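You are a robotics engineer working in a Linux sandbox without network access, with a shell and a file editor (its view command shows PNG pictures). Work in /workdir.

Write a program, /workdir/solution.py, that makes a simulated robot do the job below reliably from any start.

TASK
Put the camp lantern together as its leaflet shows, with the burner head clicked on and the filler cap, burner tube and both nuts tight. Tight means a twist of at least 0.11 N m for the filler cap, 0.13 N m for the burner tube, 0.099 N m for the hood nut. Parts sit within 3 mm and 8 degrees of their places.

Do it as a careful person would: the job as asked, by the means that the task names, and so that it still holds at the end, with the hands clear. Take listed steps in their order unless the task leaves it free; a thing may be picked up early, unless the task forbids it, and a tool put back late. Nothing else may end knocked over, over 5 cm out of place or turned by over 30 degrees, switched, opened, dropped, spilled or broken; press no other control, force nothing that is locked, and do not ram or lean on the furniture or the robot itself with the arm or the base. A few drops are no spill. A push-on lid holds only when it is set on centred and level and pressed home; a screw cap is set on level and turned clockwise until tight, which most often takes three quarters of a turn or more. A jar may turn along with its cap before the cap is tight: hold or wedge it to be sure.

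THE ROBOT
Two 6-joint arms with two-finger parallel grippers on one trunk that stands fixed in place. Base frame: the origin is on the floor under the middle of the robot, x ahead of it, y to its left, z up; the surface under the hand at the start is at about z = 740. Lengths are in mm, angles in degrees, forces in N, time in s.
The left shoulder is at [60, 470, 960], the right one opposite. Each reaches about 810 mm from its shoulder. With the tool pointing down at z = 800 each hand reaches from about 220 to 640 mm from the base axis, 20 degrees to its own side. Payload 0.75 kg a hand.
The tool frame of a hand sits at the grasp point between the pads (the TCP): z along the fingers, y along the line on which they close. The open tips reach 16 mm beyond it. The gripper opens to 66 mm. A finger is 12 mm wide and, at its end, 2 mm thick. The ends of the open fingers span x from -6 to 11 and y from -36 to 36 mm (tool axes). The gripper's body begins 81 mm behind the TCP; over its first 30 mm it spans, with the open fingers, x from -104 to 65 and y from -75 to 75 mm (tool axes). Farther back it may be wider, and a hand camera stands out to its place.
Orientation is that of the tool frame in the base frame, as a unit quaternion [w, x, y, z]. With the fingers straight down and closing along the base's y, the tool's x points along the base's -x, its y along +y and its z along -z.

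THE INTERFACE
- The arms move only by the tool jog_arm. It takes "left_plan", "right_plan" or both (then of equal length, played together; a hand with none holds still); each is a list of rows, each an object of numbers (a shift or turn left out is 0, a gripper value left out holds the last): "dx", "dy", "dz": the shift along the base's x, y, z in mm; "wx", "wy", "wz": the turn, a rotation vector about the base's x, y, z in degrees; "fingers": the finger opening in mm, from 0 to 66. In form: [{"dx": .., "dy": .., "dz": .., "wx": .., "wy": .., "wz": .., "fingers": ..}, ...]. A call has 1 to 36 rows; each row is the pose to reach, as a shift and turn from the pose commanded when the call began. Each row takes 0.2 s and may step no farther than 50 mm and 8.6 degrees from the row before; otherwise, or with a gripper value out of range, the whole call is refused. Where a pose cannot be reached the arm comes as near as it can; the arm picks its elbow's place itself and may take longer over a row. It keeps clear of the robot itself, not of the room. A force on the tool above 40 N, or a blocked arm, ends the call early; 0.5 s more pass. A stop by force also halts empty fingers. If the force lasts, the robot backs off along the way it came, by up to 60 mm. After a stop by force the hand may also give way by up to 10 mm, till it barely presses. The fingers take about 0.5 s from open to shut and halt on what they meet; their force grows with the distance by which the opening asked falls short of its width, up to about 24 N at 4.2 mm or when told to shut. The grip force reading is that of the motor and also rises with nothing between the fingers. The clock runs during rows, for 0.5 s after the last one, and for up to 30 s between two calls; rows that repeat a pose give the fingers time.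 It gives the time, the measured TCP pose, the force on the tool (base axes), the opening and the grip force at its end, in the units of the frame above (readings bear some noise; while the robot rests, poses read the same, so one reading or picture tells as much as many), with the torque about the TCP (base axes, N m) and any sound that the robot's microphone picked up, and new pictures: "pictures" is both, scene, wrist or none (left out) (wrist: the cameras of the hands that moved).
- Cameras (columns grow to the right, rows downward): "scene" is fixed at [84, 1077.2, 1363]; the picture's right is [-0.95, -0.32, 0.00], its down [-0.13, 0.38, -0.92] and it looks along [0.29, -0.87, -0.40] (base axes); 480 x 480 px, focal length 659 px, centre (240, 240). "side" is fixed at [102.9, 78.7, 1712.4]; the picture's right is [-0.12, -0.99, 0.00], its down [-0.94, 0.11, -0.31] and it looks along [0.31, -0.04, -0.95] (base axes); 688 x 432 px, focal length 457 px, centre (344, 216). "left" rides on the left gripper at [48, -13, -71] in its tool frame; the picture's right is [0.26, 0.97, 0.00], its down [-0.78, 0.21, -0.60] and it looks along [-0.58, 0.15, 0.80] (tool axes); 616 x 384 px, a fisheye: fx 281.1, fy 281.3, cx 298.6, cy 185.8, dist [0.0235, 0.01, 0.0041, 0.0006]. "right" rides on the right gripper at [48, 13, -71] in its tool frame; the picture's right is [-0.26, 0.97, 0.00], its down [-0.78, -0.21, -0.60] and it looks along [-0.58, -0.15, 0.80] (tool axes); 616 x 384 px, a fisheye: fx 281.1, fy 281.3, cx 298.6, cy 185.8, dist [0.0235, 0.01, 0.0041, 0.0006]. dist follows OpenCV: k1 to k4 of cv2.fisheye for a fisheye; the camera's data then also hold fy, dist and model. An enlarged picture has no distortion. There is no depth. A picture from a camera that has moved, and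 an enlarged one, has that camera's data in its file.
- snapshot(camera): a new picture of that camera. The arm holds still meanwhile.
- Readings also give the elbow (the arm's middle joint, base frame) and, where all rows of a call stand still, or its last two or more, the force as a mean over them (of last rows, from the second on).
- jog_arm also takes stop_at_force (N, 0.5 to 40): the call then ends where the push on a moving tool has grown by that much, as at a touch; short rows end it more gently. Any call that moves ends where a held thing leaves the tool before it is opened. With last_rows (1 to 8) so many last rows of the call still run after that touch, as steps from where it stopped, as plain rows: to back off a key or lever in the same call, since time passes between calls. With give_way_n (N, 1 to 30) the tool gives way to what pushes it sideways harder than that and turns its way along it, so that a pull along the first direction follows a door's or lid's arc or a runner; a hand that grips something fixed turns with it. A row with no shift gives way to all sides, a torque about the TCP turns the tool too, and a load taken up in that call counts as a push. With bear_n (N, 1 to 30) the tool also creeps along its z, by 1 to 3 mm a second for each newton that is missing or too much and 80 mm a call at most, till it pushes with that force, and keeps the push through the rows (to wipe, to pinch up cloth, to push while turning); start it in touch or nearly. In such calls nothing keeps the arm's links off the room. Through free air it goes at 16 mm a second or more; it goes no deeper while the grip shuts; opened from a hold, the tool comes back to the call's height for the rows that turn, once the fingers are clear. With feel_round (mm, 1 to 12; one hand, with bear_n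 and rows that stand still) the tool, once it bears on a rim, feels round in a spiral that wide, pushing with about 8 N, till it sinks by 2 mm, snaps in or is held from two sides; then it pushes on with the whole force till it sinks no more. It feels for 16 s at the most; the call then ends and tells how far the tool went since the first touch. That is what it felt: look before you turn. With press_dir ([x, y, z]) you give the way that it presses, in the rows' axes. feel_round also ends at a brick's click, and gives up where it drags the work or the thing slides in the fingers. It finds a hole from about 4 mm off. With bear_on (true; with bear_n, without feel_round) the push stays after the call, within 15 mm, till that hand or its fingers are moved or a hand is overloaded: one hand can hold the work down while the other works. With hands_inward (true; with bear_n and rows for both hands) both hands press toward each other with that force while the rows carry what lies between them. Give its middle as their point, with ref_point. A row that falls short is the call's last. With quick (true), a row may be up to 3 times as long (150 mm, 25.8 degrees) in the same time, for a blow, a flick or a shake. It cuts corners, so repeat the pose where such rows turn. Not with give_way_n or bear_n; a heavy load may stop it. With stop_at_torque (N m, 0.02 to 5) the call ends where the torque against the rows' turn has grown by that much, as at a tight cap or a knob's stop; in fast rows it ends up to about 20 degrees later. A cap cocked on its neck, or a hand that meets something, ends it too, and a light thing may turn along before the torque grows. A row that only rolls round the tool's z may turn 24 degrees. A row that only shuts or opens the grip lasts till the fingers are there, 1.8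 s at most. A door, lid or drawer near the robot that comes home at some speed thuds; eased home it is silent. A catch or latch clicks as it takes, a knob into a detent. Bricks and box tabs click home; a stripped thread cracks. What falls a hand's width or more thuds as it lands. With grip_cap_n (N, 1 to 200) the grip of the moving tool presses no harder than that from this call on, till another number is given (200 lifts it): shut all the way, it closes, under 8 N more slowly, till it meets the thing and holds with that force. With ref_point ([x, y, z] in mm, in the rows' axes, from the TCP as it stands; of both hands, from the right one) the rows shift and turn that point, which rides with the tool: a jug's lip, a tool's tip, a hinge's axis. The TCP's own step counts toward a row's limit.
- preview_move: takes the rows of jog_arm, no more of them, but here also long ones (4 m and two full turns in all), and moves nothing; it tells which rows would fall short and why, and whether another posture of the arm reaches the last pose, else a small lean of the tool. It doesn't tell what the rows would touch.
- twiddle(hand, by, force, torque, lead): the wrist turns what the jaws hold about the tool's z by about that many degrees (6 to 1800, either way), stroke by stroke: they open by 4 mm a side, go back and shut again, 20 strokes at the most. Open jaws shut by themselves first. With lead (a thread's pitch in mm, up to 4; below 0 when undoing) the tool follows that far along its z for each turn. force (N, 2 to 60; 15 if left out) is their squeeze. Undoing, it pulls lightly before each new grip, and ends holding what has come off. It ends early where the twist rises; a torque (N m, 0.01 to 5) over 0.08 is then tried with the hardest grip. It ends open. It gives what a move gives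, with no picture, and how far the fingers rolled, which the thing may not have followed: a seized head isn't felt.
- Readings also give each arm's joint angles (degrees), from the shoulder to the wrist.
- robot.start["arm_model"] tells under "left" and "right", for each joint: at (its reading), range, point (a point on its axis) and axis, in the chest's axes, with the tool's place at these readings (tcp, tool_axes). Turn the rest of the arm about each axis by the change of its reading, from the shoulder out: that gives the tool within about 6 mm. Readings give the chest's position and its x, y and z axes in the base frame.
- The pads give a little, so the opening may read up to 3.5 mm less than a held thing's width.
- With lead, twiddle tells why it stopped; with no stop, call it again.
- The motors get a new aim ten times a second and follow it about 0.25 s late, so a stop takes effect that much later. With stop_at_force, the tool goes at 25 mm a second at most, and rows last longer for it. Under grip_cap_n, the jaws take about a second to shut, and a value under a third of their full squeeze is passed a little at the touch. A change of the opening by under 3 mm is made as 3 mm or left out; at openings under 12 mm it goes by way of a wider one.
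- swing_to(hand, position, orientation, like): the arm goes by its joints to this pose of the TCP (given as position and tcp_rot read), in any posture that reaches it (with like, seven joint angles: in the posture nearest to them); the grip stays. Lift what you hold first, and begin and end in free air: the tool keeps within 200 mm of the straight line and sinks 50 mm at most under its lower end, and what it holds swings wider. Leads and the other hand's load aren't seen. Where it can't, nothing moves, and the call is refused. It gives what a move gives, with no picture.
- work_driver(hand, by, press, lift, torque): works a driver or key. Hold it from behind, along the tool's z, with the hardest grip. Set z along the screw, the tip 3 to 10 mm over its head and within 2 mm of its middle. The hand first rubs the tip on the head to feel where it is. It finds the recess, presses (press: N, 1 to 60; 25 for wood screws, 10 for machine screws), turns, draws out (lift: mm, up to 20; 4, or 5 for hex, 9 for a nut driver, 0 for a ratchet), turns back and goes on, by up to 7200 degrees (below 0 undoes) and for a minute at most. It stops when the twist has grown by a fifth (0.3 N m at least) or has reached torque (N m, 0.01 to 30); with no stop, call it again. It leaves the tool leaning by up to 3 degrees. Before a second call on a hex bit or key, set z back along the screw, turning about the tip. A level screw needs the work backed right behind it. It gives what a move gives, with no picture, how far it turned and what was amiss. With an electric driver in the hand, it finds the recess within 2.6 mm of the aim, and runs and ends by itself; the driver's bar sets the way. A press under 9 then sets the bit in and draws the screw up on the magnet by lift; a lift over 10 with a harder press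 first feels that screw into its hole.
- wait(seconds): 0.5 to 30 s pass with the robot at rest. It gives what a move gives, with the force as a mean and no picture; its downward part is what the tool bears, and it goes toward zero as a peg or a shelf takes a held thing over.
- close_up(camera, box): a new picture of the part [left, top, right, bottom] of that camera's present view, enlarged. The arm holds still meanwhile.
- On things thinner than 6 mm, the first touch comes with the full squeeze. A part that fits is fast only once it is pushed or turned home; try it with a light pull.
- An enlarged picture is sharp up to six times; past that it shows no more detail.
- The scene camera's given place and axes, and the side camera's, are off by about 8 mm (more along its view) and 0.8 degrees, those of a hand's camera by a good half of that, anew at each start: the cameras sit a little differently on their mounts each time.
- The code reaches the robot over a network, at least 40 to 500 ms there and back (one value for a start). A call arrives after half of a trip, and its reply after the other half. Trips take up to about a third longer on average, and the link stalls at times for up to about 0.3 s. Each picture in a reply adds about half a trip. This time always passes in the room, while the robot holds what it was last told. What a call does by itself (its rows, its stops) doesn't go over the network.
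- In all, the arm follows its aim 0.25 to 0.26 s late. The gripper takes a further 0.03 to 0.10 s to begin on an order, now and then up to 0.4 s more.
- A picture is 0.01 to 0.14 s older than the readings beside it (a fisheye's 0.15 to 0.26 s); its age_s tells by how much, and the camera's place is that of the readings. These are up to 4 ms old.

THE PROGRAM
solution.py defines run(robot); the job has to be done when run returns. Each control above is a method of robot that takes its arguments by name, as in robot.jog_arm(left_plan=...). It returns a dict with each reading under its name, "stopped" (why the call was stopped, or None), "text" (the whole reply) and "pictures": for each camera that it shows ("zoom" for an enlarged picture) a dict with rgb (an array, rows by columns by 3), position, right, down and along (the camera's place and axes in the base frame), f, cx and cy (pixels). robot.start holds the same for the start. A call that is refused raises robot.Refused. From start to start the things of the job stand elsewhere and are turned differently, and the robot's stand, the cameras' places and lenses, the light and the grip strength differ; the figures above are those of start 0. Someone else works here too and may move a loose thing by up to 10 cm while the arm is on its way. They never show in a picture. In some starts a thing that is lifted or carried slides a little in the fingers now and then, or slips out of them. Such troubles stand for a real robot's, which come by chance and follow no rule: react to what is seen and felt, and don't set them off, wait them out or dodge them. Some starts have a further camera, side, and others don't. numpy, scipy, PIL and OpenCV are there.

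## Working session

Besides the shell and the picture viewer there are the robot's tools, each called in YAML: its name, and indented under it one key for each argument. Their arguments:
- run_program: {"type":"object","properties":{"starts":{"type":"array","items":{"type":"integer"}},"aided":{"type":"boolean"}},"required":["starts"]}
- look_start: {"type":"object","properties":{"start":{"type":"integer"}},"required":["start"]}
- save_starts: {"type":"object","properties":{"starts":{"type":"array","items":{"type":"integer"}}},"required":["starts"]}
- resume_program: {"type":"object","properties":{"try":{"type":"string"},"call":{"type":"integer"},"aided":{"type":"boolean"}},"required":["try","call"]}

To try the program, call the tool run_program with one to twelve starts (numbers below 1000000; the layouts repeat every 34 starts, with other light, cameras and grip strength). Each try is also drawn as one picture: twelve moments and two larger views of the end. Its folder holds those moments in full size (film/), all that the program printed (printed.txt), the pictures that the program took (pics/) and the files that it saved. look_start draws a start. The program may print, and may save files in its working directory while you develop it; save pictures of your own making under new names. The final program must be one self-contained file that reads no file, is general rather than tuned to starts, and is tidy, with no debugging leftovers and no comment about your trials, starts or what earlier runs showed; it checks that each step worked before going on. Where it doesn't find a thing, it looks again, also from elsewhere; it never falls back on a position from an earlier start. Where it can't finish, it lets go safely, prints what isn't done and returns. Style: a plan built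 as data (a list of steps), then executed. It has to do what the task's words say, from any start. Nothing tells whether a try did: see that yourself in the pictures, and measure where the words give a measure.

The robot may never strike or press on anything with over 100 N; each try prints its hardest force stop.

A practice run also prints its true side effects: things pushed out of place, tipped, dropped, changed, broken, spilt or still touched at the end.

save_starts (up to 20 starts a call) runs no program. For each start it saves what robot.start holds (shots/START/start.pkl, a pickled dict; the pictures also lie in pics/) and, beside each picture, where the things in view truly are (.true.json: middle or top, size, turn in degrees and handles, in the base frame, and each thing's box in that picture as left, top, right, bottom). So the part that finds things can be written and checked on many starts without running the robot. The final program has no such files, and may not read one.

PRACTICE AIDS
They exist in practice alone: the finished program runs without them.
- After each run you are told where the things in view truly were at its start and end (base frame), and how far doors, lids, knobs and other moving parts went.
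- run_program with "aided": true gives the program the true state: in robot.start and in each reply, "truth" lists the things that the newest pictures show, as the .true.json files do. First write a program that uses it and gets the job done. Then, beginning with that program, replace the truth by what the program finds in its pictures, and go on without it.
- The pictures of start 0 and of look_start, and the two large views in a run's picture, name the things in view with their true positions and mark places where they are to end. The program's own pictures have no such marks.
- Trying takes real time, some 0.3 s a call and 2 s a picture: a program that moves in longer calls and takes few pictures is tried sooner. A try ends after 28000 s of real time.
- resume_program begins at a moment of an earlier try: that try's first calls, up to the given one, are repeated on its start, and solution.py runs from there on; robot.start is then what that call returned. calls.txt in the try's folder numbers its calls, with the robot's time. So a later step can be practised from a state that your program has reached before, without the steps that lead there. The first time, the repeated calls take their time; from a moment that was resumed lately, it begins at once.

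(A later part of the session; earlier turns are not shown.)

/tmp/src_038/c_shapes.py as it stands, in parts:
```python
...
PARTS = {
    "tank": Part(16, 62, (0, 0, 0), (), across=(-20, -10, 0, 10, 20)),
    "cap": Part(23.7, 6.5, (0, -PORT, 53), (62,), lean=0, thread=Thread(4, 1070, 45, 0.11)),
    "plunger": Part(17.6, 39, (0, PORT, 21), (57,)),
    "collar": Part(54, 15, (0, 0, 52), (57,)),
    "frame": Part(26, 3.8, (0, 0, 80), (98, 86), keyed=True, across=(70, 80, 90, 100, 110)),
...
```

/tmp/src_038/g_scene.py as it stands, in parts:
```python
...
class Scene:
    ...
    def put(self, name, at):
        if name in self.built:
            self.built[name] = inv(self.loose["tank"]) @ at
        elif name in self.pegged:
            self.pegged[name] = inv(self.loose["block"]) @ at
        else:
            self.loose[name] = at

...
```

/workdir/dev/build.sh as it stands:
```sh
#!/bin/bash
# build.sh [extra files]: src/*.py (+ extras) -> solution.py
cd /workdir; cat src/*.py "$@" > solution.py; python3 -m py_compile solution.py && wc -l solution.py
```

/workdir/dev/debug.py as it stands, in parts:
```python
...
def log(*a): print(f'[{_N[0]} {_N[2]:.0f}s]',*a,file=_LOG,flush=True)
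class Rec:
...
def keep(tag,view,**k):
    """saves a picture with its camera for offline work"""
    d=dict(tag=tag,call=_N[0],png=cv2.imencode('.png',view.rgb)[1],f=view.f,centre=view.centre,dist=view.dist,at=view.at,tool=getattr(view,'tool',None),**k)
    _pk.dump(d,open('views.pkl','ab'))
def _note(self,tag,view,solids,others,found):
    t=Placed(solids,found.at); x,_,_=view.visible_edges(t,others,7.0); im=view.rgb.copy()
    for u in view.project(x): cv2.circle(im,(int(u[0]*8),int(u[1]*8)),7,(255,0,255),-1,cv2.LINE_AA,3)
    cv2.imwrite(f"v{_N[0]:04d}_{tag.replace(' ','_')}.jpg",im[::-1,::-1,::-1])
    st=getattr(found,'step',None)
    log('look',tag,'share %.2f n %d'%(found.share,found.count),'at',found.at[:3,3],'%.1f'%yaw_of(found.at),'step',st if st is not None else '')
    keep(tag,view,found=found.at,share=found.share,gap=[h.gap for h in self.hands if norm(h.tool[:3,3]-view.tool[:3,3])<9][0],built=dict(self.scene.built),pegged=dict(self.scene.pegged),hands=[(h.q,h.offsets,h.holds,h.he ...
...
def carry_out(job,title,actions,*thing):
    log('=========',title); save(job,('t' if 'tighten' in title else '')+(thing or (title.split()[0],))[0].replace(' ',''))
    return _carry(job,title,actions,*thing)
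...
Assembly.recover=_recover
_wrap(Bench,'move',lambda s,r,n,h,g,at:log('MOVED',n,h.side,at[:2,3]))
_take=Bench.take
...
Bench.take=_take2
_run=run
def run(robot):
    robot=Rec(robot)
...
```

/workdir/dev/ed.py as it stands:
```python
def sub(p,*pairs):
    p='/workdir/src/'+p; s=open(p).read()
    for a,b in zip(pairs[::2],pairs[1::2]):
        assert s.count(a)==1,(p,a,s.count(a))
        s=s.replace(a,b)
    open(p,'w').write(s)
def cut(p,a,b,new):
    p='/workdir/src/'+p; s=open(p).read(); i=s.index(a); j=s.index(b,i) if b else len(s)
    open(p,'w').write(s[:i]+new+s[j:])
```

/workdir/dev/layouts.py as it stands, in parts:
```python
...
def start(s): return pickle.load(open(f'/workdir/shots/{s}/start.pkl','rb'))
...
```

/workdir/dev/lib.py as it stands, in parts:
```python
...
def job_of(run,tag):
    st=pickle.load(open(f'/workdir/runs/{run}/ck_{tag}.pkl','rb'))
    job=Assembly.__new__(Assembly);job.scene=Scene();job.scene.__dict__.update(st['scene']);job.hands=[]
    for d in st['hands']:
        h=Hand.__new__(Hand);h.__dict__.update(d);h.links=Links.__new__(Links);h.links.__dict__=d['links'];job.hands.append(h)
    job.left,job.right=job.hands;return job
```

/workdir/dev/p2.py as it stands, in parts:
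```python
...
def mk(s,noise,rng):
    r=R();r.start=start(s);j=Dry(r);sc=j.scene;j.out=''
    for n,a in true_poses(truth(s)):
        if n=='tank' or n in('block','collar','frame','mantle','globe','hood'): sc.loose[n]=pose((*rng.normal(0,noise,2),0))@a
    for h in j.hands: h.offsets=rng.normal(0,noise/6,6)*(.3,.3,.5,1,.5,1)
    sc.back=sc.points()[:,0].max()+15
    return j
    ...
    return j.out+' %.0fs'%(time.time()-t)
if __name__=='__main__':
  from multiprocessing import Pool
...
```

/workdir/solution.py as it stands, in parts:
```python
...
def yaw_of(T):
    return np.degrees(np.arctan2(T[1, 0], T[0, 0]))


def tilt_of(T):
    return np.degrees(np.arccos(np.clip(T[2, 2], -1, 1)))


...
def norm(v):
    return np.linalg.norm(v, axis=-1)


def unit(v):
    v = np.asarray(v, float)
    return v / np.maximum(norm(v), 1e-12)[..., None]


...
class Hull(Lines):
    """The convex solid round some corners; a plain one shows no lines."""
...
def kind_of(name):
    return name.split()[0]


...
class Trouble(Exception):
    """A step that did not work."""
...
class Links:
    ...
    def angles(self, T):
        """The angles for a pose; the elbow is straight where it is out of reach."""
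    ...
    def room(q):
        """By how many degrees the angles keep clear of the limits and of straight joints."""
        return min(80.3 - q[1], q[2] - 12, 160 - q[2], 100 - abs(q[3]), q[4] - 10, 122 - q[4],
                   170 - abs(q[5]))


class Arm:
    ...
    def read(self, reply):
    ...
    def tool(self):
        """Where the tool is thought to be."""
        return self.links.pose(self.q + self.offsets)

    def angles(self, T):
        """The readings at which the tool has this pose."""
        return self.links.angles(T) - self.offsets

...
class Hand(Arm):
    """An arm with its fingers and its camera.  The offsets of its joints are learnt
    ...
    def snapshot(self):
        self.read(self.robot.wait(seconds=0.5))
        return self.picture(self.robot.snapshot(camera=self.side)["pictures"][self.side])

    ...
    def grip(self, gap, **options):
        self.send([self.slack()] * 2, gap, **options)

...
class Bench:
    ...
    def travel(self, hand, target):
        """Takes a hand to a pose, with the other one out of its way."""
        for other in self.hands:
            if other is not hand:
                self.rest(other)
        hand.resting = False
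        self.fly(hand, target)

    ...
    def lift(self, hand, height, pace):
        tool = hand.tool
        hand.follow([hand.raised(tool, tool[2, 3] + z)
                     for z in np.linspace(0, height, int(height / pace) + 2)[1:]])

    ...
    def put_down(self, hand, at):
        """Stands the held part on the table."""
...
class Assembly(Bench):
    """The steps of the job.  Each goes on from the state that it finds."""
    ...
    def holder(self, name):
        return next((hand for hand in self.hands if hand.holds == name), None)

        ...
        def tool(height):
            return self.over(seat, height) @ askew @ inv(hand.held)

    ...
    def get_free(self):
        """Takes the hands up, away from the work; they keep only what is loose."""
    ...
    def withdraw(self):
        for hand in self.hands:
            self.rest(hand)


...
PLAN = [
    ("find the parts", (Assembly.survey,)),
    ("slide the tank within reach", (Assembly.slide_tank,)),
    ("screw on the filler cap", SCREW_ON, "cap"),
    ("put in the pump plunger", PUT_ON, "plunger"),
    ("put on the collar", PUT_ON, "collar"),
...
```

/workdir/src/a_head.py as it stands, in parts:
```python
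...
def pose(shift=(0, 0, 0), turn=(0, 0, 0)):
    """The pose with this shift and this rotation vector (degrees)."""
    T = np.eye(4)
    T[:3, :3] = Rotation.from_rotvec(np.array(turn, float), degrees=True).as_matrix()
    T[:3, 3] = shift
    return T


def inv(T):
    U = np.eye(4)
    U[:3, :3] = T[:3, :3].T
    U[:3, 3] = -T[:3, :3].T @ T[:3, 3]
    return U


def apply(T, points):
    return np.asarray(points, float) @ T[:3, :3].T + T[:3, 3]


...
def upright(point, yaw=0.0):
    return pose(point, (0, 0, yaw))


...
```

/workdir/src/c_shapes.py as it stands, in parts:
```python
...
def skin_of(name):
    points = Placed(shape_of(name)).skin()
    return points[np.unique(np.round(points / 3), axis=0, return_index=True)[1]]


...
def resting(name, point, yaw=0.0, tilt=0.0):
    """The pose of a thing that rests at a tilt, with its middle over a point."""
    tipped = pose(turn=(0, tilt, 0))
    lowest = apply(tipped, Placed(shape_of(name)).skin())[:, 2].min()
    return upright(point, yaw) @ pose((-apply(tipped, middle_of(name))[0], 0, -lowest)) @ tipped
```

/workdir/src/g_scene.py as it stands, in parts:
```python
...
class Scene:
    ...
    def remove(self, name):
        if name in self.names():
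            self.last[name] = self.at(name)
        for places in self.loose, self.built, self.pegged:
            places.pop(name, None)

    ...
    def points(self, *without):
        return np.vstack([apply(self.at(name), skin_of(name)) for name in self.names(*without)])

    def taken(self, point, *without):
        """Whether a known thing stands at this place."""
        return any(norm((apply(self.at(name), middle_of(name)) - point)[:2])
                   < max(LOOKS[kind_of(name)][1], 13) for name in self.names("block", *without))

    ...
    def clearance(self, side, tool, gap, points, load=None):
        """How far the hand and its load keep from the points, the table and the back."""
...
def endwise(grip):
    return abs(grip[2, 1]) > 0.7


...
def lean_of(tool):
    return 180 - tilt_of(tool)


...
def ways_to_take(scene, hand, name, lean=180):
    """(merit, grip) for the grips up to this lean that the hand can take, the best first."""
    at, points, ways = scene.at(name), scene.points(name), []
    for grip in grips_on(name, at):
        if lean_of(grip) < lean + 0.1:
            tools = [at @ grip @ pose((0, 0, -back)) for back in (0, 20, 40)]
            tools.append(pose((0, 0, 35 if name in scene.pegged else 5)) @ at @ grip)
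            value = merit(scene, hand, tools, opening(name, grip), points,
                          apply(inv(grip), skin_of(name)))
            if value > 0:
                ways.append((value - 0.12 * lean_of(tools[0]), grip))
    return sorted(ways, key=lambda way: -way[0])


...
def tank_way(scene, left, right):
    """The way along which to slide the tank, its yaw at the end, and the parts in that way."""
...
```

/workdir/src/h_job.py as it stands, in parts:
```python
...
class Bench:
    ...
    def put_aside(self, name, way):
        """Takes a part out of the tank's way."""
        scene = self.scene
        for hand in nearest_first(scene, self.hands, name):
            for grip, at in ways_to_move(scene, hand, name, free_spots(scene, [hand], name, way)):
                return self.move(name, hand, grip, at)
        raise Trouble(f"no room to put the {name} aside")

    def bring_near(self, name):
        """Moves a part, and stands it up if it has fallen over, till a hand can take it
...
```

```bash
cd /workdir/dev; cat > p3.py <<'E'
from p2 import *
def two(k):
    rng=np.random.default_rng(k);s=int(rng.integers(34));j=mk(s,2,rng);sc,H=j.scene,j.hands;t=time.time()
    name,tilt=[(n,t) for n in PARTS for t in (0,*PARTS[n].tumbles) if n not in('tank','nut 2') and (t or n in('cap','head','hood','frame'))][k%13]
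    way,TURN,block=tank_way(sc,*H)
    for n in block: j.put_aside(n,way)
    sc.loose['tank']=upright((*way[-1],740),TURN);j.out=''
    for n in list(PARTS)[1:]:
        src=sc.at(n)[:3,3];sc.remove(n)
        if n==name: break
        sc.built[n]=pose(PARTS[n].seat)
    pts=sc.points()
    for _ in range(500):
        p=src+rng.uniform(0,.7)*(sc.at('tank')[:3,3]-src)+rng.normal(0,50,3);p[2]=740
        q=apply(inv(sc.at('block')),p)
        if (abs(q[:2])<(55,75)).all(): p[2]=767
        elif (abs(q[:2])<(65,85)).all(): continue
        at=resting(name,p,rng.uniform(0,360),tilt);P=apply(at,skin_of(name))
        d=cKDTree(pts[pts[:,2]>p[2]+1]).query(P)[0].min()
        if d>3 and not sc.taken(p) and p[1]<330: break
    sc.put(name,at);sc.back=max(sc.back,sc.points()[:,0].max()+15)
    try: b=j.bring_near(name);j.out+=f' ok {b[0].side[0]}{lean_of(b[1]):.0f}'
    except Trouble as e: j.out+=' FAIL'
    return f"{name} {tilt} k{k} {p.astype(int)} d{d:.0f}{j.out.replace(' MOVE '+name+':',' ')} {time.time()-t:.0f}s"
if __name__=='__main__':
  from multiprocessing import Pool
  for o in sorted(Pool(2).map(two,[int(a) for a in sys.argv[2:]] or range(int(sys.argv[1])),1)): print(o,flush=True)
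E
export OMP_NUM_THREADS=1 OPENBLAS_NUM_THREADS=1; time python3 p3.py 65
```

```text
cap 0 k0 [329 127 740] d15 ok l0 0s
cap 0 k13 [305 170 740] d42 ok l0 0s
cap 0 k26 [370 218 740] d20 ok l0 0s
cap 0 k39 [384 139 740] d48 ok l0 0s
cap 0 k52 [391  90 740] d28 ok l0 0s
cap 180 k15 [312  94 740] d18 l140->[421 287]t90 l50->[420 285]t0 ok l0 2s
cap 180 k2 [419 176 740] d5 l140->[353 238]t90 l50->[350 205]t0 ok l0 3s
cap 180 k28 [440 279 767] d26 l130->[311 187]t90 l50->[305 185]t0 ok l0 2s
cap 180 k41 [428 113 740] d38 r140->[ 244 -105]t90 r50->[250 -75]t0 ok r0 5s
cap 180 k54 [367  86 740] d4 l130->[321 177]t90 l50->[320 175]t0 ok l0 2s
cap 90 k1 [412 165 767] d25 l90e->[331 177]t90 l50->[325 175]t0 ok l0 3s
cap 90 k14 [474 167 740] d34 l90->[248  -8]t90 r50->[250 -15]t0 ok l0 2s
cap 90 k27 [344 185 740] d3 FAIL 0s
cap 90 k40 [236  92 740] d37 l90e->[261 132]t90 l50->[260 130]t0 ok l0 2s
cap 90 k53 [496  18 740] d59 l110->[272 140]t90 l50->[265 140]t0 ok l0 2s
collar 90 k17 [580 231 740] d28 l45->[540 285]t0 ok l0 3s
collar 90 k30 [413  66 740] d25 l90e->[363 189]t90 l40->[355 185]t0 ok l0 8s
collar 90 k4 [606 265 740] d44 l90e->[278 -40]t90 r50->[265 -45]t0 ok l0 8s
collar 90 k43 [472  30 740] d52 l40->[320 200]t0 ok l0 6s
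collar 90 k56 [522 207 767] d11 l90e->[373 222]t90 l50->[375 225]t0 ok l0 7s
frame 0 k18 [475 -33 740] d81 ok r20 0s
frame 0 k31 [ 444 -114  740] d54 ok r0 1s
frame 0 k44 [424 -38 740] d66 ok r10 1s
frame 0 k5 [322 -69 740] d29 ok r0 1s
frame 0 k57 [441  96 740] d39 ok l0 1s
globe 90 k22 [ 384 -146  740] d120 r50->[270 -70]t0 ok l10 3s
globe 90 k35 [461 -93 740] d108 r45->[ 270 -105]t0 ok r10 7s
globe 90 k48 [448 -20 740] d88 r110->[301 -73]t90 r50->[270 -85]t0 ok l10 14s
globe 90 k61 [ 419 -239  740] d106 r50->[ 270 -105]t0 ok r10 8s
globe 90 k9 [ 466 -201  740] d51 r90->[301 -93]t90 r50->[ 270 -105]t0 ok r10 11s
head 0 k20 [443  20 740] d59 ok l10 1s
head 0 k33 [573  88 740] d66 ok l20 0s
head 0 k46 [469 150 767] d53 ok l0 2s
head 0 k59 [440 -32 740] d36 ok l20 1s
head 0 k7 [393 109 740] d38 ok l0 1s
hood 0 k10 [595  62 740] d115 ok l30 1s
hood 0 k23 [397 109 767] d15 ok l0 2s
hood 0 k36 [498 -63 740] d115 ok r20 1s
hood 0 k49 [488  -3 740] d59 ok l30 1s
hood 0 k62 [443 -47 740] d70 ok r10 2s
mantle 90 k21 [480 167 767] d77 l50->[350 170]t0 ok l0 6s
mantle 90 k34 [626 154 740] d13 FAIL 0s
mantle 90 k47 [389 160 740] d61 l90e->[379 141]t90 l50->[390 150]t0 ok l0 13s
mantle 90 k60 [492 129 740] d56 l90e->[383 288]t90 l50->[390 300]t0 ok l0 12s
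mantle 90 k8 [482 257 740] d13 l90e->[448 288]t90 l50->[440 295]t0 ok l0 11s
nut 1 180 k12 [399  45 740] d23 r140->[259 -73]t90 r50->[250 -70]t0 ok l0 5s
nut 1 180 k25 [398 178 740] d12 FAIL 1s
nut 1 180 k38 [357 161 740] d6 l140->[255 186]t90 l50->[265 190]t0 ok l0 4s
nut 1 180 k51 [433 145 740] d6 FAIL 2s
nut 1 180 k64 [462 162 767] d51 l135->[345 180]t90 l50->[335 180]t0 ok l0 4s
nut 1 90 k11 [323 153 740] d22 l70->[334 185]t90 l50->[335 190]t0 ok l0 3s
nut 1 90 k24 [366 206 740] d38 l90e->[338 174]t90 l45->[340 175]t0 ok l0 3s
nut 1 90 k37 [329 289 740] d70 l90->[384 290]t90 l50->[390 300]t0 ok l0 5s
nut 1 90 k50 [514 157 740] d37 l90->[328 260]t90 l50->[330 250]t0 ok l0 3s
nut 1 90 k63 [444 214 767] d6 l90e->[264 170]t90 l45->[275 170]t0 ok l0 3s
plunger 84 k16 [379  68 740] d18 ok r45 1s
plunger 84 k29 [472 119 740] d11 FAIL 1s
plunger 84 k3 [312 202 740] d14 FAIL 0s
plunger 84 k42 [456 282 767] d23 l90->[330 215]t84 ok l50 1s
plunger 84 k55 [522 299 767] d20 l90->[394 230]t84 ok l50 1s
tube 90 k19 [352 102 740] d7 FAIL 1s
tube 90 k32 [465 130 740] d11 l90->[344 180]t90 l50->[330 180]t0 ok l0 2s
tube 90 k45 [357 -33 740] d8 r90e->[ 364 -111]t90 r40->[250 120]t0 ok l0 2s
tube 90 k58 [416 108 740] d7 l90->[344 185]t90 l50->[330 185]t0 ok l0 3s
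tube 90 k6 [412 113 767] d27 l90->[256 170]t90 l40->[270 170]t0 ok l0 2s
real	1m43.686s
user	3m24.086s
sys	0m0.369s
```

```bash
cd /workdir/dev; python3 - <<'E'
from ed import *
sub('g_scene.py','ways.append((value - 0.12 * lean_of(tools[0]), grip))','ways.append((value - 0.12 * lean_of(tools[0]) - 3 * endwise(grip), grip))')
s=open('debug.py').read()
s=s.replace("log('MOVED',n,h.side,at[:2,3]))","log('MOVED',n,h.side,'lean %.0f'%lean_of(g),'endwise'*int(endwise(g)),at[:2,3],'tilt %.0f'%tilt_of(at)))")
s=s.replace("'at',found.at[:3,3],'%.1f'%yaw_of(found.at),","'at',found.at[:3,3],'%.1f'%yaw_of(found.at),'tilt %.0f'%tilt_of(found.at)*int(tilt_of(found.at)>9),")
s=s.replace("_run=run\n","""_snap=Hand.snapshot
def _snap2(s):
    v=_snap(s); keep('wide',v,gap=s.gap,side=s.side); log('wide',s.side,s.tool[:3,3]); return v
Hand.snapshot=_snap2
_run=run
""")
open('debug.py','w').write(s)
E
cat > t_drop.py <<'E'

# ---- dev: injected drops and their recovery
import zlib as _zl
_DROPPED=set()
def drop_once(job,name):
    if name in _DROPPED: return
    _DROPPED.add(name); rng=_RNG; sc=job.scene; hand=job.holder(name)
    src=sc.last[name][:3,3]; pts=sc.points(); load=Hull(apply(hand.held,skin_of(name)),True)
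    for k in range(400):
        p=src+rng.uniform(0,.5)*(sc.at('tank')[:3,3]-src)+rng.normal(0,45,3); p[2]=src[2]+rng.uniform(45,90)
        ax=unit([*rng.normal(0,1,2),0]); ang=rng.uniform(20,55)*(name not in('hood','frame','head'))
        T=pose(p,ax*ang)@upright((0,0,0),yaw_of(hand.tool@hand.held))@inv(hand.held)
        if hand.links.room(hand.angles(T))>8 and sc.clearance(hand.side,T,hand.gap,pts,load)>15 and p[1]<270 and norm(p[:2]-sc.at('tank')[:2,3])>100: break
    job.travel(hand,T); hand.grip(min(hand.gap+14,66)); job.lift(hand,45,15); hand.grip(0)
    r=job.robot.snapshot(camera=hand.side)
    log('DROP',name,p,[(t['centre'],t.get('tilt')) for t in r.get('truth',[]) if kind_of(name) in t['name']])
    raise Trouble('injected drop')
def park(job,name):
    hand=job.holder(name); log('RECOVERED',name)
    job.put_down(hand,job.scene.last[name])
def run(robot):
    global _RNG
    _RNG=np.random.default_rng(_zl.crc32(np.asarray(robot.start['pictures']['left']['rgb']).tobytes()))
    robot=Rec(robot)
    try:
        job=Assembly(robot); sc=job.scene
        for step in PLAN[:2]: carry_out(job,*step)
        for name in _RNG.permutation(['cap','plunger','tube','nut 1','collar','mantle','globe','head'])[:4]:
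            name=str(name)
            if PARTS[name].framed: sc.seat=lambda n:pose(PARTS[n].seat)
            if not carry_out(job,'drop '+name,(Assembly.fetch,drop_once,park),name):
                log('GAVE UP',name); job.get_free(); sc.last.pop(name,None)
                for h in job.hands:
                    if h.holds: h.grip(66); h.holds=None
            if _N[2]>1100: break
        job.withdraw()
    except Exception: log(_tb.format_exc()); print(_tb.format_exc()[-300:])
    finally: log('END')
E
sed -i 's/            if PARTS\[name\].framed: sc.seat=.*/            Scene.seat=lambda s,n:pose(PARTS[n].seat)/' t_drop.py; cd ..; dev/build.sh dev/debug.py dev/t_drop.py; python3 -m pyflakes solution.py 2>/dev/null | head
```

```text
2114 solution.py
```

run_program:
  starts: [130,131,132,133,134,135,136,137]
  aided: true

```text
start 130: the program ran to its end; ended at 1513 s after 1164 calls; force stops 0; side effects: none; picture: runs/040_start130/film.png
truly, at the start (base frame, mm): pump plunger middle [456.0, 335.0, 770.0], turned -91.0 degrees; slotted collar middle [682.0, 329.0, 754.0], turned -124.0 degrees; lantern frame middle [450.0, 2.0, 782.0], turned -79.0 degrees; hard mantle middle [591.0, 217.0, 754.0], turned -68.0 degrees; glass globe middle [489.0, -160.0, 774.0], turned -108.0 degrees; lantern hood middle [608.0, -88.0, 748.0], turned -133.0 degrees; filler cap middle [455.0, 277.0, 774.0], turned -91.0 degrees; burner tube middle [454.0, 219.0, 781.0], turned -91.0 degrees; burner head middle [530.0, 218.0, 774.0], turned -91.0 degrees; hood nut middle [532.0, 334.0, 777.0], turned -91.0 degrees; hood nut middle [531.0, 276.0, 777.0], turned -91.0 degrees; drilled parts block middle [493.0, 276.0, 757.0], turned -91.0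 degrees; lantern tank middle [623.0, 100.0, 789.0], turned -90.0 degrees
truly, at the end (base frame, mm): pump plunger middle [436.0, 166.0, 748.0], turned 52.0 degrees; slotted collar middle [682.0, 329.0, 754.0], turned -124.0 degrees; lantern frame middle [404.0, -153.0, 782.0], turned -111.0 degrees; hard mantle middle [662.0, 295.0, 752.0], turned 63.0 degrees; glass globe middle [489.0, -160.0, 774.0], turned -108.0 degrees; lantern hood middle [608.0, -88.0, 748.0], turned -133.0 degrees; filler cap middle [455.0, 277.0, 774.0], turned -91.0 degrees; burner tube middle [376.0, 223.0, 754.0], turned -78.0 degrees; burner head middle [395.0, 218.0, 754.0], turned -99.0 degrees; hood nut middle [395.0, 127.0, 748.0], turned 113.0 degrees; hood nut middle [530.0, 276.0, 777.0], turned -91.0 degrees; drilled parts block middle [492.0, 277.0, 757.0], turned -91.0 degrees; lantern tank middle [310.0, 52.0, 789.0], turned -108.0 degrees; friction plate middle [560.0, -338.0, 754.0], turned -76.0 degrees; long plate rest middle [560.0, -410.0, 746.0], turned -90.0 degrees; friction plate middle [560.0, -482.0, 754.0], turned -90.0 degrees
drop mantle: injected drop
drop mantle: no hand can take the mantle to its seat
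drop mantle: no hand can take the mantle to its seat
drop mantle: no hand can take the mantle to its seat
drop mantle: no hand can take the mantle to its seat
drop mantle: no hand can take the mantle to its seat
drop plunger: injected drop
drop plunger: no hand can take the plunger to its seat
drop plunger: no hand can take the plunger to its seat
drop plunger: no hand can take the plunger to its seat
drop plunger: no hand can take the plunger to its seat
drop plunger: no hand can take the plunger to its seat
drop nut 1: row 2 steps farther than a row can; nothing moved
drop nut 1: injected drop
drop nut 1: no hand can take the nut 1 to its seat
drop nut 1: no hand can take the nut 1 to its seat
drop nut 1: no hand can take the nut 1 to its seat
drop nut 1: no hand can take the nut 1 to its seat
drop head: injected drop
drop head: head
drop head: head
drop head: head
drop head: cannot find the head
drop head: head

start 131: the program ran to its end; ended at 368 s after 264 calls; force stops 0; side effects: none; picture: runs/040_start131/film.png
truly, at the start (base frame, mm): pump plunger middle [407.0, 276.0, 770.0], turned -72.0 degrees; slotted collar middle [710.0, 292.0, 754.0], turned -70.0 degrees; lantern frame middle [509.0, -90.0, 782.0], turned -75.0 degrees; hard mantle middle [636.0, 151.0, 754.0], turned -97.0 degrees; glass globe middle [469.0, -194.0, 774.0], turned -70.0 degrees; lantern hood middle [663.0, -115.0, 748.0], turned -104.0 degrees; filler cap middle [425.0, 220.0, 774.0], turned -72.0 degrees; burner tube middle [444.0, 165.0, 781.0], turned -72.0 degrees; burner head middle [516.0, 189.0, 774.0], turned -72.0 degrees; hood nut middle [479.0, 299.0, 777.0], turned -72.0 degrees; hood nut middle [498.0, 244.0, 777.0], turned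 -72.0 degrees; drilled parts block middle [462.0, 232.0, 757.0], turned -72.0 degrees; lantern tank middle [573.0, 50.0, 789.0], turned -90.0 degrees; friction plate middle [510.0, -388.0, 754.0], turned -76.0 degrees
truly, at the end (base frame, mm): pump plunger middle [407.0, 275.0, 770.0], turned -72.0 degrees; slotted collar middle [710.0, 292.0, 754.0], turned -70.0 degrees; lantern frame middle [509.0, -90.0, 782.0], turned -75.0 degrees; hard mantle middle [636.0, 151.0, 754.0], turned -97.0 degrees; glass globe middle [469.0, -194.0, 774.0], turned -70.0 degrees; lantern hood middle [663.0, -115.0, 748.0], turned -104.0 degrees; filler cap middle [426.0, 220.0, 774.0], turned -72.0 degrees; burner tube middle [444.0, 165.0, 781.0], turned -72.0 degrees; burner head middle [516.0, 189.0, 774.0], turned -72.0 degrees; hood nut middle [335.0, 186.0, 748.0], turned -90.0 degrees; hood nut middle [498.0, 244.0, 777.0], turned -71.0 degrees; lantern tank middle [307.0, 56.0, 789.0], turned -111.0 degrees; drilled parts block middle [462.0, 232.0, 757.0], turned -72.0 degrees; friction plate middle [510.0, -388.0, 754.0], turned -76.0 degrees; long plate rest middle [510.0, -460.0, 746.0], turned -90.0 degrees; friction plate middle [510.0, -532.0, 754.0], turned -90.0 degrees
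drop nut 1: injected drop
drop nut 1: row 1 steps farther than a row can; nothing moved
drop nut 1: nut 1
drop nut 1: no hand can take the nut 1 to its seat
drop nut 1: no hand can take the nut 1 to its seat
drop nut 1: no hand can take the nut 1 to its seat
drop head: head
drop head: row 2 steps farther than a row can; nothing moved
drop head: row 2 steps farther than a row can; nothing moved
drop head: row 1 steps farther than a row can; nothing moved
drop head: row 1 steps farther than a row can; nothing moved
drop head: row 1 steps farther than a row can; nothing moved
tr(s.r,n)(**k)
             ~~~~~~~~~~~~~~^^^^^
           ~~~~~~~~~~~~^^
Refused: row 1 steps farther than a row can; nothing moved

start 132: the program ran to its end; ended at 872 s after 495 calls; force stops 0; side effects: none; picture: runs/040_start132/film.png
truly, at the start (base frame, mm): pump plunger middle [375.0, 221.0, 770.0], turned -77.0 degrees; slotted collar middle [604.0, 237.0, 754.0], turned -116.0 degrees; lantern frame middle [485.0, -119.0, 782.0], turned -95.0 degrees; hard mantle middle [541.0, 135.0, 754.0], turned -104.0 degrees; glass globe middle [576.0, -306.0, 774.0], turned -96.0 degrees; lantern hood middle [611.0, -132.0, 748.0], turned -90.0 degrees; filler cap middle [388.0, 165.0, 774.0], turned -77.0 degrees; burner tube middle [401.0, 108.0, 781.0], turned -77.0 degrees; burner head middle [475.0, 126.0, 774.0], turned -77.0 degrees; hood nut middle [449.0, 239.0, 777.0], turned -77.0 degrees; hood nut middle [462.0, 182.0, 777.0], turned -77.0 degrees; drilled parts block middle [425.0, 174.0, 757.0], turned -77.0 degrees; lantern tank middle [523.0, 0.0, 789.0], turned -90.0 degrees
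truly, at the end (base frame, mm): pump plunger middle [375.0, 221.0, 770.0], turned -77.0 degrees; slotted collar middle [551.0, 136.0, 754.0], turned -132.0 degrees; lantern frame middle [485.0, -119.0, 782.0], turned -95.0 degrees; hard mantle middle [545.0, 127.0, 754.0], turned -110.0 degrees; glass globe middle [231.0, -54.0, 768.0], turned -88.0 degrees; lantern hood middle [611.0, -132.0, 748.0], turned -90.0 degrees; filler cap middle [388.0, 165.0, 774.0], turned -77.0 degrees; burner tube middle [301.0, 155.0, 749.0], turned -132.0 degrees; burner head middle [460.0, 75.0, 747.0], turned -71.0 degrees; hood nut middle [449.0, 239.0, 777.0], turned -77.0 degrees; hood nut middle [462.0, 182.0, 777.0], turned -77.0 degrees; friction plate middle [460.0, -438.0, 754.0], turned -76.0 degrees; drilled parts block middle [425.0, 174.0, 757.0], turned -77.0 degrees; long plate rest middle [460.0, -510.0, 746.0], turned -90.0 degrees; friction plate middle [460.0, -582.0, 754.0], turned -90.0 degrees; lantern tank middle [283.0, 31.0, 789.0], turned -110.0 degrees
truly, parts that move: compressor fan turns from 0 (shut) to 360 (open) degrees: -0 at the start, -0 to -0 on the way, -0 at the end; pressure needle turns from 0 (shut) to 240 (open) degrees: 0 at the start, 0 to 0 on the way, 0 at the end
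drop collar: injected drop
drop collar: stopped in row 6 (left hand): the held thing left the tool; the commanded pose is now the measured one
drop head: injected drop
drop head: the fingers closed to 25 mm on the head
drop tube: injected drop
drop tube: no hand can take the tube to its seat
drop tube: no hand can take the tube to its seat
drop tube: no hand can take the tube to its seat
drop tube: no hand can take the tube to its seat
drop tube: no hand can take the tube to its seat
drop globe: injected drop
drop globe: stopped in row 29 (right hand): the held thing left the tool; the commanded pose is now the measured one
drop globe: the globe has moved
drop globe: the globe has moved
drop globe: the globe has moved
drop globe: the fingers closed to 0 mm on the globe

start 133: the program ran to its end; ended at 951 s after 550 calls; force stops 0; side effects: lantern tube on the floor; picture: runs/040_start133/film.png
truly, at the start (base frame, mm): pump plunger middle [375.0, 189.0, 770.0], turned -98.0 degrees; slotted collar middle [701.0, 228.0, 754.0], turned -62.0 degrees; lantern frame middle [398.0, -96.0, 782.0], turned -85.0 degrees; hard mantle middle [599.0, 97.0, 754.0], turned -106.0 degrees; glass globe middle [553.0, -248.0, 774.0], turned -63.0 degrees; lantern hood middle [666.0, -152.0, 748.0], turned -89.0 degrees; filler cap middle [367.0, 132.0, 774.0], turned -98.0 degrees; burner tube middle [359.0, 74.0, 781.0], turned -98.0 degrees; burner head middle [434.0, 64.0, 774.0], turned -98.0 degrees; hood nut middle [450.0, 179.0, 777.0], turned -98.0 degrees; hood nut middle [442.0, 121.0, 777.0], turned -98.0 degrees; drilled parts block middle [404.0, 126.0, 757.0], turned -98.0 degrees
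truly, at the end (base frame, mm): pump plunger middle [372.0, 188.0, 770.0], turned -99.0 degrees; slotted collar middle [701.0, 228.0, 754.0], turned -62.0 degrees; lantern frame middle [416.0, -53.0, 782.0], turned -111.0 degrees; hard mantle middle [599.0, 97.0, 754.0], turned -106.0 degrees; glass globe middle [553.0, -248.0, 774.0], turned -63.0 degrees; lantern hood middle [666.0, -152.0, 748.0], turned -89.0 degrees; filler cap middle [367.0, 133.0, 774.0], turned -98.0 degrees; burner tube middle [217.0, 352.0, 9.0], turned 2.0 degrees; burner head middle [434.0, 64.0, 774.0], turned -98.0 degrees; hood nut middle [450.0, 179.0, 777.0], turned -98.0 degrees; hood nut middle [442.0, 122.0, 777.0], turned -98.0 degrees; lantern tank middle [271.0, -5.0, 789.0], turned -111.0 degrees; friction plate middle [510.0, -438.0, 754.0], turned -76.0 degrees; long plate rest middle [510.0, -510.0, 746.0], turned -90.0 degrees; friction plate middle [510.0, -582.0, 754.0], turned -90.0 degrees; drilled parts block middle [405.0, 127.0, 757.0], turned -98.0 degrees
drop tube: injected drop
drop tube: row 2 steps farther than a row can; nothing moved
drop tube: row 4 steps farther than a row can; nothing moved
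drop tube: row 4 steps farther than a row can; nothing moved
drop tube: row 2 steps farther than a row can; nothing moved
drop tube: row 4 steps farther than a row can; nothing moved
drop head: head
drop head: row 11 steps farther than a row can; nothing moved
drop head: row 4 steps farther than a row can; nothing moved
drop head: row 4 steps farther than a row can; nothing moved
drop head: row 6 steps farther than a row can; nothing moved
drop head: row 4 steps farther than a row can; nothing moved
drop mantle: row 4 steps farther than a row can; nothing moved
drop mantle: row 4 steps farther than a row can; nothing moved
drop mantle: row 5 steps farther than a row can; nothing moved
drop mantle: row 5 steps farther than a row can; nothing moved
drop mantle: row 5 steps farther than a row can; nothing moved
drop mantle: row 5 steps farther than a row can; nothing moved
drop cap: cap
drop cap: row 4 steps farther than a row can; nothing moved
drop cap: row 4 steps farther than a row can; nothing moved
drop cap: row 6 steps farther than a row can; nothing moved
drop cap: row 4 steps farther than a row can; nothing moved
drop cap: row 22 steps farther than a row can; nothing moved
tr(s.r,n)(**k)
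             ~~~~~~~~~~~~~~^^^^^
           ~~~~~~~~~~~~^^
Refused: row 1 steps farther than a row can; nothing moved

start 134: the program ran to its end; ended at 852 s after 562 calls; force stops 0; side effects: none; picture: runs/040_start134/film.png
truly, at the start (base frame, mm): pump plunger middle [479.0, 322.0, 770.0], turned -88.0 degrees; slotted collar middle [698.0, 268.0, 754.0], turned -81.0 degrees; lantern frame middle [439.0, -11.0, 782.0], turned -96.0 degrees; hard mantle middle [644.0, 165.0, 754.0], turned -128.0 degrees; glass globe middle [428.0, -154.0, 774.0], turned -126.0 degrees; lantern hood middle [594.0, -84.0, 748.0], turned -69.0 degrees; filler cap middle [480.0, 264.0, 774.0], turned -88.0 degrees; burner tube middle [482.0, 206.0, 781.0], turned -88.0 degrees; burner head middle [558.0, 208.0, 774.0], turned -88.0 degrees; hood nut middle [555.0, 324.0, 777.0], turned -88.0 degrees; hood nut middle [556.0, 266.0, 777.0], turned -88.0 degrees; drilled parts block middle [518.0, 265.0, 757.0], turned -88.0 degrees; lantern tank middle [573.0, 50.0, 789.0], turned -90.0 degrees
truly, at the end (base frame, mm): pump plunger middle [478.0, 322.0, 770.0], turned -88.0 degrees; slotted collar middle [698.0, 268.0, 754.0], turned -81.0 degrees; lantern frame middle [439.0, -11.0, 782.0], turned -96.0 degrees; hard mantle middle [370.0, 168.0, 754.0], turned 98.0 degrees; glass globe middle [428.0, -154.0, 774.0], turned -126.0 degrees; lantern hood middle [594.0, -84.0, 748.0], turned -69.0 degrees; filler cap middle [497.0, 105.0, 747.0], turned 47.0 degrees; burner tube middle [443.0, 84.0, 749.0], turned -19.0 degrees; burner head middle [558.0, 209.0, 774.0], turned -88.0 degrees; hood nut middle [443.0, 247.0, 748.0], turned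 7.0 degrees; hood nut middle [556.0, 267.0, 777.0], turned -88.0 degrees; drilled parts block middle [518.0, 265.0, 757.0], turned -88.0 degrees; friction plate middle [510.0, -388.0, 754.0], turned -76.0 degrees; lantern tank middle [307.0, 49.0, 789.0], turned -109.0 degrees; long plate rest middle [510.0, -460.0, 746.0], turned -90.0 degrees; friction plate middle [510.0, -532.0, 754.0], turned -90.0 degrees
drop mantle: injected drop
drop nut 1: injected drop
drop nut 1: nut 1
drop nut 1: nut 1
drop nut 1: nut 1
drop nut 1: no hand can take the nut 1 to its seat
drop nut 1: no hand can take the nut 1 to its seat
drop cap: injected drop
drop cap: no hand can take the cap to its seat
drop cap: no hand can take the cap to its seat
drop cap: no hand can take the cap to its seat
drop cap: no hand can take the cap to its seat
drop cap: no hand can take the cap to its seat
drop tube: injected drop
drop tube: no hand can take the tube to its seat
drop tube: no hand can take the tube to its seat
drop tube: no hand can take the tube to its seat
drop tube: no hand can take the tube to its seat
drop tube: no hand can take the tube to its seat

start 135: the program ran to its end; ended at 702 s after 483 calls; force stops 0; side effects: none; picture: runs/040_start135/film.png
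truly, at the start (base frame, mm): pump plunger middle [461.0, 238.0, 770.0], turned -80.0 degrees; slotted collar middle [669.0, 189.0, 754.0], turned -118.0 degrees; lantern frame middle [391.0, -11.0, 782.0], turned -77.0 degrees; hard mantle middle [697.0, 116.0, 754.0], turned -76.0 degrees; glass globe middle [529.0, -281.0, 774.0], turned -70.0 degrees; lantern hood middle [640.0, -225.0, 748.0], turned -100.0 degrees; filler cap middle [471.0, 181.0, 774.0], turned -80.0 degrees; burner tube middle [481.0, 123.0, 781.0], turned -80.0 degrees; burner head middle [556.0, 137.0, 774.0], turned -80.0 degrees; hood nut middle [536.0, 251.0, 777.0], turned -80.0 degrees; hood nut middle [546.0, 194.0, 777.0], turned -80.0 degrees; lantern tank middle [573.0, 0.0, 789.0], turned -90.0 degrees; drilled parts block middle [508.0, 187.0, 757.0], turned -80.0 degrees
truly, at the end (base frame, mm): pump plunger middle [524.0, 5.0, 748.0], turned 92.0 degrees; slotted collar middle [669.0, 189.0, 754.0], turned -118.0 degrees; lantern frame middle [391.0, -11.0, 782.0], turned -76.0 degrees; hard mantle middle [697.0, 116.0, 754.0], turned -76.0 degrees; glass globe middle [529.0, -281.0, 774.0], turned -70.0 degrees; lantern hood middle [640.0, -225.0, 748.0], turned -100.0 degrees; filler cap middle [487.0, 136.0, 774.0], turned -81.0 degrees; burner tube middle [357.0, 186.0, 754.0], turned 93.0 degrees; burner head middle [490.0, 75.0, 747.0], turned -80.0 degrees; hood nut middle [536.0, 251.0, 777.0], turned -80.0 degrees; hood nut middle [546.0, 194.0, 777.0], turned -80.0 degrees; friction plate middle [510.0, -438.0, 754.0], turned -76.0 degrees; long plate rest middle [510.0, -510.0, 746.0], turned -90.0 degrees; lantern tank middle [272.0, 75.0, 789.0], turned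 -110.0 degrees; drilled parts block middle [508.0, 187.0, 757.0], turned -80.0 degrees; friction plate middle [510.0, -582.0, 754.0], turned -90.0 degrees
drop head: injected drop
drop tube: injected drop
drop plunger: injected drop
drop cap: injected drop

start 136: the program ran to its end; ended at 873 s after 479 calls; force stops 0; side effects: none; picture: runs/040_start136/film.png
truly, at the start (base frame, mm): pump plunger middle [329.0, 154.0, 770.0], turned -85.0 degrees; slotted collar middle [589.0, 296.0, 754.0], turned -55.0 degrees; lantern frame middle [396.0, -55.0, 782.0], turned -89.0 degrees; hard mantle middle [624.0, 164.0, 754.0], turned -100.0 degrees; glass globe middle [542.0, -259.0, 774.0], turned -75.0 degrees; lantern hood middle [574.0, -118.0, 748.0], turned -76.0 degrees; filler cap middle [333.0, 96.0, 774.0], turned -85.0 degrees; burner tube middle [338.0, 38.0, 781.0], turned -85.0 degrees; burner head middle [414.0, 44.0, 774.0], turned -85.0 degrees; hood nut middle [404.0, 160.0, 777.0], turned -85.0 degrees; hood nut middle [409.0, 102.0, 777.0], turned -85.0 degrees; drilled parts block middle [371.0, 99.0, 757.0], turned -85.0 degrees; lantern tank middle [523.0, 50.0, 789.0], turned -90.0 degrees; friction plate middle [460.0, -388.0, 754.0], turned -76.0 degrees; long plate rest middle [460.0, -460.0, 746.0], turned -90.0 degrees
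truly, at the end (base frame, mm): pump plunger middle [375.0, 156.0, 775.0], turned -6.0 degrees; slotted collar middle [647.0, 276.0, 754.0], turned -62.0 degrees; lantern frame middle [396.0, -55.0, 782.0], turned -89.0 degrees; hard mantle middle [566.0, 145.0, 754.0], turned 165.0 degrees; glass globe middle [542.0, -259.0, 774.0], turned -75.0 degrees; lantern hood middle [574.0, -118.0, 748.0], turned -76.0 degrees; filler cap middle [336.0, 256.0, 747.0], turned -52.0 degrees; burner tube middle [346.0, 44.0, 781.0], turned -84.0 degrees; burner head middle [422.0, 52.0, 774.0], turned -84.0 degrees; hood nut middle [409.0, 168.0, 777.0], turned -84.0 degrees; hood nut middle [415.0, 110.0, 777.0], turned -84.0 degrees; lantern tank middle [465.0, 260.0, 789.0], turned -110.0 degrees; drilled parts block middle [378.0, 106.0, 757.0], turned -83.0 degrees; friction plate middle [460.0, -388.0, 754.0], turned -76.0 degrees; long plate rest middle [460.0, -460.0, 746.0], turned -90.0 degrees; friction plate middle [460.0, -532.0, 754.0], turned -90.0 degrees
drop cap: injected drop
drop cap: cap
drop cap: cap
drop plunger: injected drop
drop collar: injected drop
drop collar: collar
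drop mantle: injected drop
drop mantle: no hand can take the mantle to its seat
drop mantle: no hand can take the mantle to its seat
drop mantle: no hand can take the mantle to its seat
drop mantle: no hand can take the mantle to its seat
drop mantle: no hand can take the mantle to its seat

start 137: the program ran to its end; ended at 593 s after 409 calls; force stops 0; side effects: none; picture: runs/040_start137/film.png
truly, at the start (base frame, mm): pump plunger middle [414.0, 252.0, 770.0], turned -123.0 degrees; slotted collar middle [618.0, 252.0, 754.0], turned -97.0 degrees; lantern frame middle [461.0, -133.0, 782.0], turned -63.0 degrees; hard mantle middle [558.0, 97.0, 754.0], turned -71.0 degrees; glass globe middle [596.0, -284.0, 774.0], turned -98.0 degrees; lantern hood middle [589.0, -169.0, 748.0], turned -103.0 degrees; filler cap middle [383.0, 203.0, 774.0], turned -123.0 degrees; burner tube middle [352.0, 154.0, 781.0], turned -123.0 degrees; burner head middle [416.0, 113.0, 774.0], turned -123.0 degrees; hood nut middle [478.0, 211.0, 777.0], turned -123.0 degrees; hood nut middle [447.0, 162.0, 777.0], turned -123.0 degrees; lantern tank middle [523.0, 0.0, 789.0], turned -90.0 degrees; drilled parts block middle [415.0, 183.0, 757.0], turned -123.0 degrees; friction plate middle [460.0, -438.0, 754.0], turned -76.0 degrees
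truly, at the end (base frame, mm): pump plunger middle [414.0, 252.0, 770.0], turned -123.0 degrees; slotted collar middle [598.0, 193.0, 754.0], turned -95.0 degrees; lantern frame middle [461.0, -133.0, 782.0], turned -63.0 degrees; hard mantle middle [558.0, 97.0, 754.0], turned -71.0 degrees; glass globe middle [485.0, -284.0, 769.0], turned -85.0 degrees; lantern hood middle [589.0, -169.0, 748.0], turned -103.0 degrees; filler cap middle [383.0, 203.0, 774.0], turned -123.0 degrees; burner tube middle [401.0, 133.0, 781.0], turned -122.0 degrees; burner head middle [509.0, 142.0, 747.0], turned 167.0 degrees; hood nut middle [478.0, 211.0, 777.0], turned -123.0 degrees; hood nut middle [447.0, 162.0, 777.0], turned -123.0 degrees; friction plate middle [460.0, -438.0, 754.0], turned -76.0 degrees; drilled parts block middle [415.0, 183.0, 757.0], turned -123.0 degrees; long plate rest middle [460.0, -510.0, 746.0], turned -90.0 degrees; friction plate middle [460.0, -582.0, 754.0], turned -90.0 degrees; lantern tank middle [296.0, 37.0, 789.0], turned -110.0 degrees
drop head: injected drop
drop head: the fingers closed to 25 mm on the head
drop head: the fingers closed to 24 mm on the head
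drop tube: injected drop
drop collar: injected drop
drop globe: injected drop
drop globe: no hand can take the globe to its seat
drop globe: no hand can take the globe to its seat
drop globe: no hand can take the globe to its seat
drop globe: no hand can take the globe to its seat
drop globe: no hand can take the globe to its seat
```

```bash
cd /workdir; for s in 130 131 133; do echo "## $s"; grep -B7 -m1 REFUSED runs/040_start$s/out.txt | cut -c1-190; grep -A2 -m1 REFUSED runs/040_start$s/out.txt | tail -2| cut -c1-220; done; cd dev; python3 - <<'E'
from lib import *
for s,t in((131,'head'),(133,'head'),(133,'cap'),(130,'head'),(135,'cap')):
    j=job_of(f'040_start{s}',t)
    for h in j.hands: print(s,t,h.side,'q',h.q,'aim-q',h.aim-h.q,'sag',h.sag,h.tracked)
E
```

```text
## 130
[300 434s]    offsets left [-1.87  0.22 -0.36  2.    0.49 -6.89] at [487.8  269.96 740.  ]
[302 436s] look nut 1 share 0.71 n 207 at [527.68 326.55 766.86] -2.1  step [-0.15 -0.01 -0.14 -0.    0.09 -0.02]
[302 436s]    offsets left [-1.9   0.17 -0.29  2.04  0.4  -6.91] at [528.1  326.41 767.  ]
[305 438s] look block share 0.83 n 355 at [488.03 270.25 739.92] -2.0  step [ 0.18  0.29 -0.08  0.01 -0.2   0.04]
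[305 438s]    offsets left [-1.86  0.25 -0.4   1.96  0.6  -6.92] at [486.85 270.48 740.  ]
[307 440s] look nut 1 share 0.70 n 201 at [526.93 326.9  766.88] -2.0  step [-0.18 -0.05 -0.12 -0.01  0.01 -0.  ]
[307 440s]    offsets left [-1.87  0.23 -0.39  1.97  0.6  -6.92] at [526.94 326.92 767.  ]
[308 440s] REFUSED jog_arm row 2 steps farther than a row can; nothing moved
[308 440s] TROUBLE Refused('row 2 steps farther than a row can; nothing moved') | _answer < call < send < follow < line < reach_for < take < _take2 < fetch < carry_out
[308 440s]     left None gap 32.0 at [591.33 259.35 965.36]
## 131
[188 285s]    offsets left [ 1.31 -0.16  0.04 -2.52  2.42  0.49] at [338.52 182.38 747.95]
[191 290s] look nut 1 share 0.73 n 251 at [338.01 182.26 747.5 ] -179.0 tilt 90 step [-0.51 -0.12 -0.5   0.01 -0.29  0.02]
[191 290s]    offsets left [ 1.3  -0.22  0.07 -2.49  2.45  0.49] at [338.06 182.3  747.95]
[194 293s] look nut 1 share 0.72 n 251 at [338.06 182.27 747.83] -179.0 tilt 90 step [-0.   -0.03 -0.18  0.04 -0.32  0.02]
[194 293s]    offsets left [ 1.3  -0.27  0.12 -2.48  2.41  0.49] at [337.91 182.26 747.95]
[197 296s] look nut 1 share 0.73 n 251 at [337.98 182.34 747.82] -179.1 tilt 90 step [ 0.07  0.09 -0.18  0.04 -0.29 -0.07]
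[197 296s]    offsets left [ 1.3  -0.32  0.15 -2.48  2.38  0.48] at [337.85 182.31 747.95]
[201 300s] REFUSED jog_arm row 1 steps farther than a row can; nothing moved
[201 300s] TROUBLE Refused('row 1 steps farther than a row can; nothing moved') | _answer < call < send < steer < alight < reach_for < take < _take2 < move < bring_near < fetch < carry_out
[201 300s]     left None gap 32.0 at [284.9  190.96 826.73]
## 133
[307 569s]    offsets left [ 1.81 -0.24 -0.37 -3.54  0.27  1.69] at [265.51 114.34 748.85]
[311 576s] alight [ 0.2  0.4 -0.3] [-0.5  0.   0.5]
[312 578s] grip 0 -> 16.4 33.4
[315 582s] look held tube share 0.77 n 233 at [264.7  112.49 776.96] 77.9 tilt 92 step 
[315 582s] held tube [ 4.58  0.47 13.21] [-44.8   -0.1  -35.72]
[318 587s] look held tube share 0.79 n 231 at [197.28 123.32 807.26] 57.8 tilt 81 step 
[318 587s] held tube [ 4.67  0.49 13.4 ] [-44.88  -0.72 -35.61]
[319 587s] REFUSED jog_arm row 2 steps farther than a row can; nothing moved
[319 587s] TROUBLE Refused('row 2 steps farther than a row can; nothing moved') | _answer < call < send < follow < line < put_down < move < bring_near < fetch < carry_out
[319 587s]     left tube gap 16.4 at [207.43 137.16 817.52]
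131 head left q [-64.39  73.54  18.91  80.6   99.07  48.59] aim-q [-0.1  -1.22 -0.28  0.14  0.14  0.08] sag [   5.86    3.32   38.45  -55.98   -5.58 -129.94] True
131 head right q [ 23.28 -14.43 111.84   0.3   81.28  12.91] aim-q [-0.1  -1.22  0.28 -0.14 -0.14 -0.08] sag [-0.08  0.95  0.06 -0.17 -0.82 -0.  ] True
133 head left q [ -60.87    3.11  121.17   16.95   45.08 -162.18] aim-q [ 0.04 -0.97  0.06 -0.03 -0.42 -0.08] sag [-14.34  52.57 -36.13  38.99  62.9   10.99] True
133 head right q [ 23.4  -14.25 110.88  -0.68  81.67  12.24] aim-q [-0.1  -1.22  0.28 -0.14 -0.14 -0.08] sag [ 0.16  0.57  0.16 -0.11 -0.81 -0.01] True
133 cap left q [ -29.81    7.55  116.77  -56.    125.46 -158.62] aim-q [-0.03 -1.22 -0.28 -0.14  0.14 -0.08] sag [-215.44  237.44 -661.51  680.18 -428.85 1910.04] True
133 cap right q [ 23.03 -14.12 110.92  -0.55  81.09  11.86] aim-q [-0.1  -1.22  0.28  0.14  0.14 -0.08] sag [ 0.7   0.39 -0.07 -0.35 -0.29  0.65] True
130 head left q [-34.93  60.45   1.3  -15.01 122.01 -81.34] aim-q [ 0.1  -1.22 -0.28 -0.14  0.14 -0.08] sag [  6.16 -34.46  40.47   9.36  -5.31  16.68] True
130 head right q [ 23.88 -12.24 108.56  -3.13  84.16  14.69] aim-q [-0.1  -1.22  0.28 -0.14  0.14  0.08] sag [ 0.27  1.    0.39 -0.36 -1.18  0.52] True
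135 cap left q [-57.06  71.07  40.44  45.62  54.9  -78.54] aim-q [ 0.04 -1.25  0.33 -0.2   0.01  0.07] sag [ 0.07 -0.94 -1.7  -0.33  0.76  0.53] True
135 cap right q [ 21.16 -14.23 110.76   4.    81.91   9.4 ] aim-q [-0.1  -1.22  0.28 -0.14 -0.14 -0.08] sag [ 0.51  0.34  0.69 -0.44 -1.44  0.52] True
```

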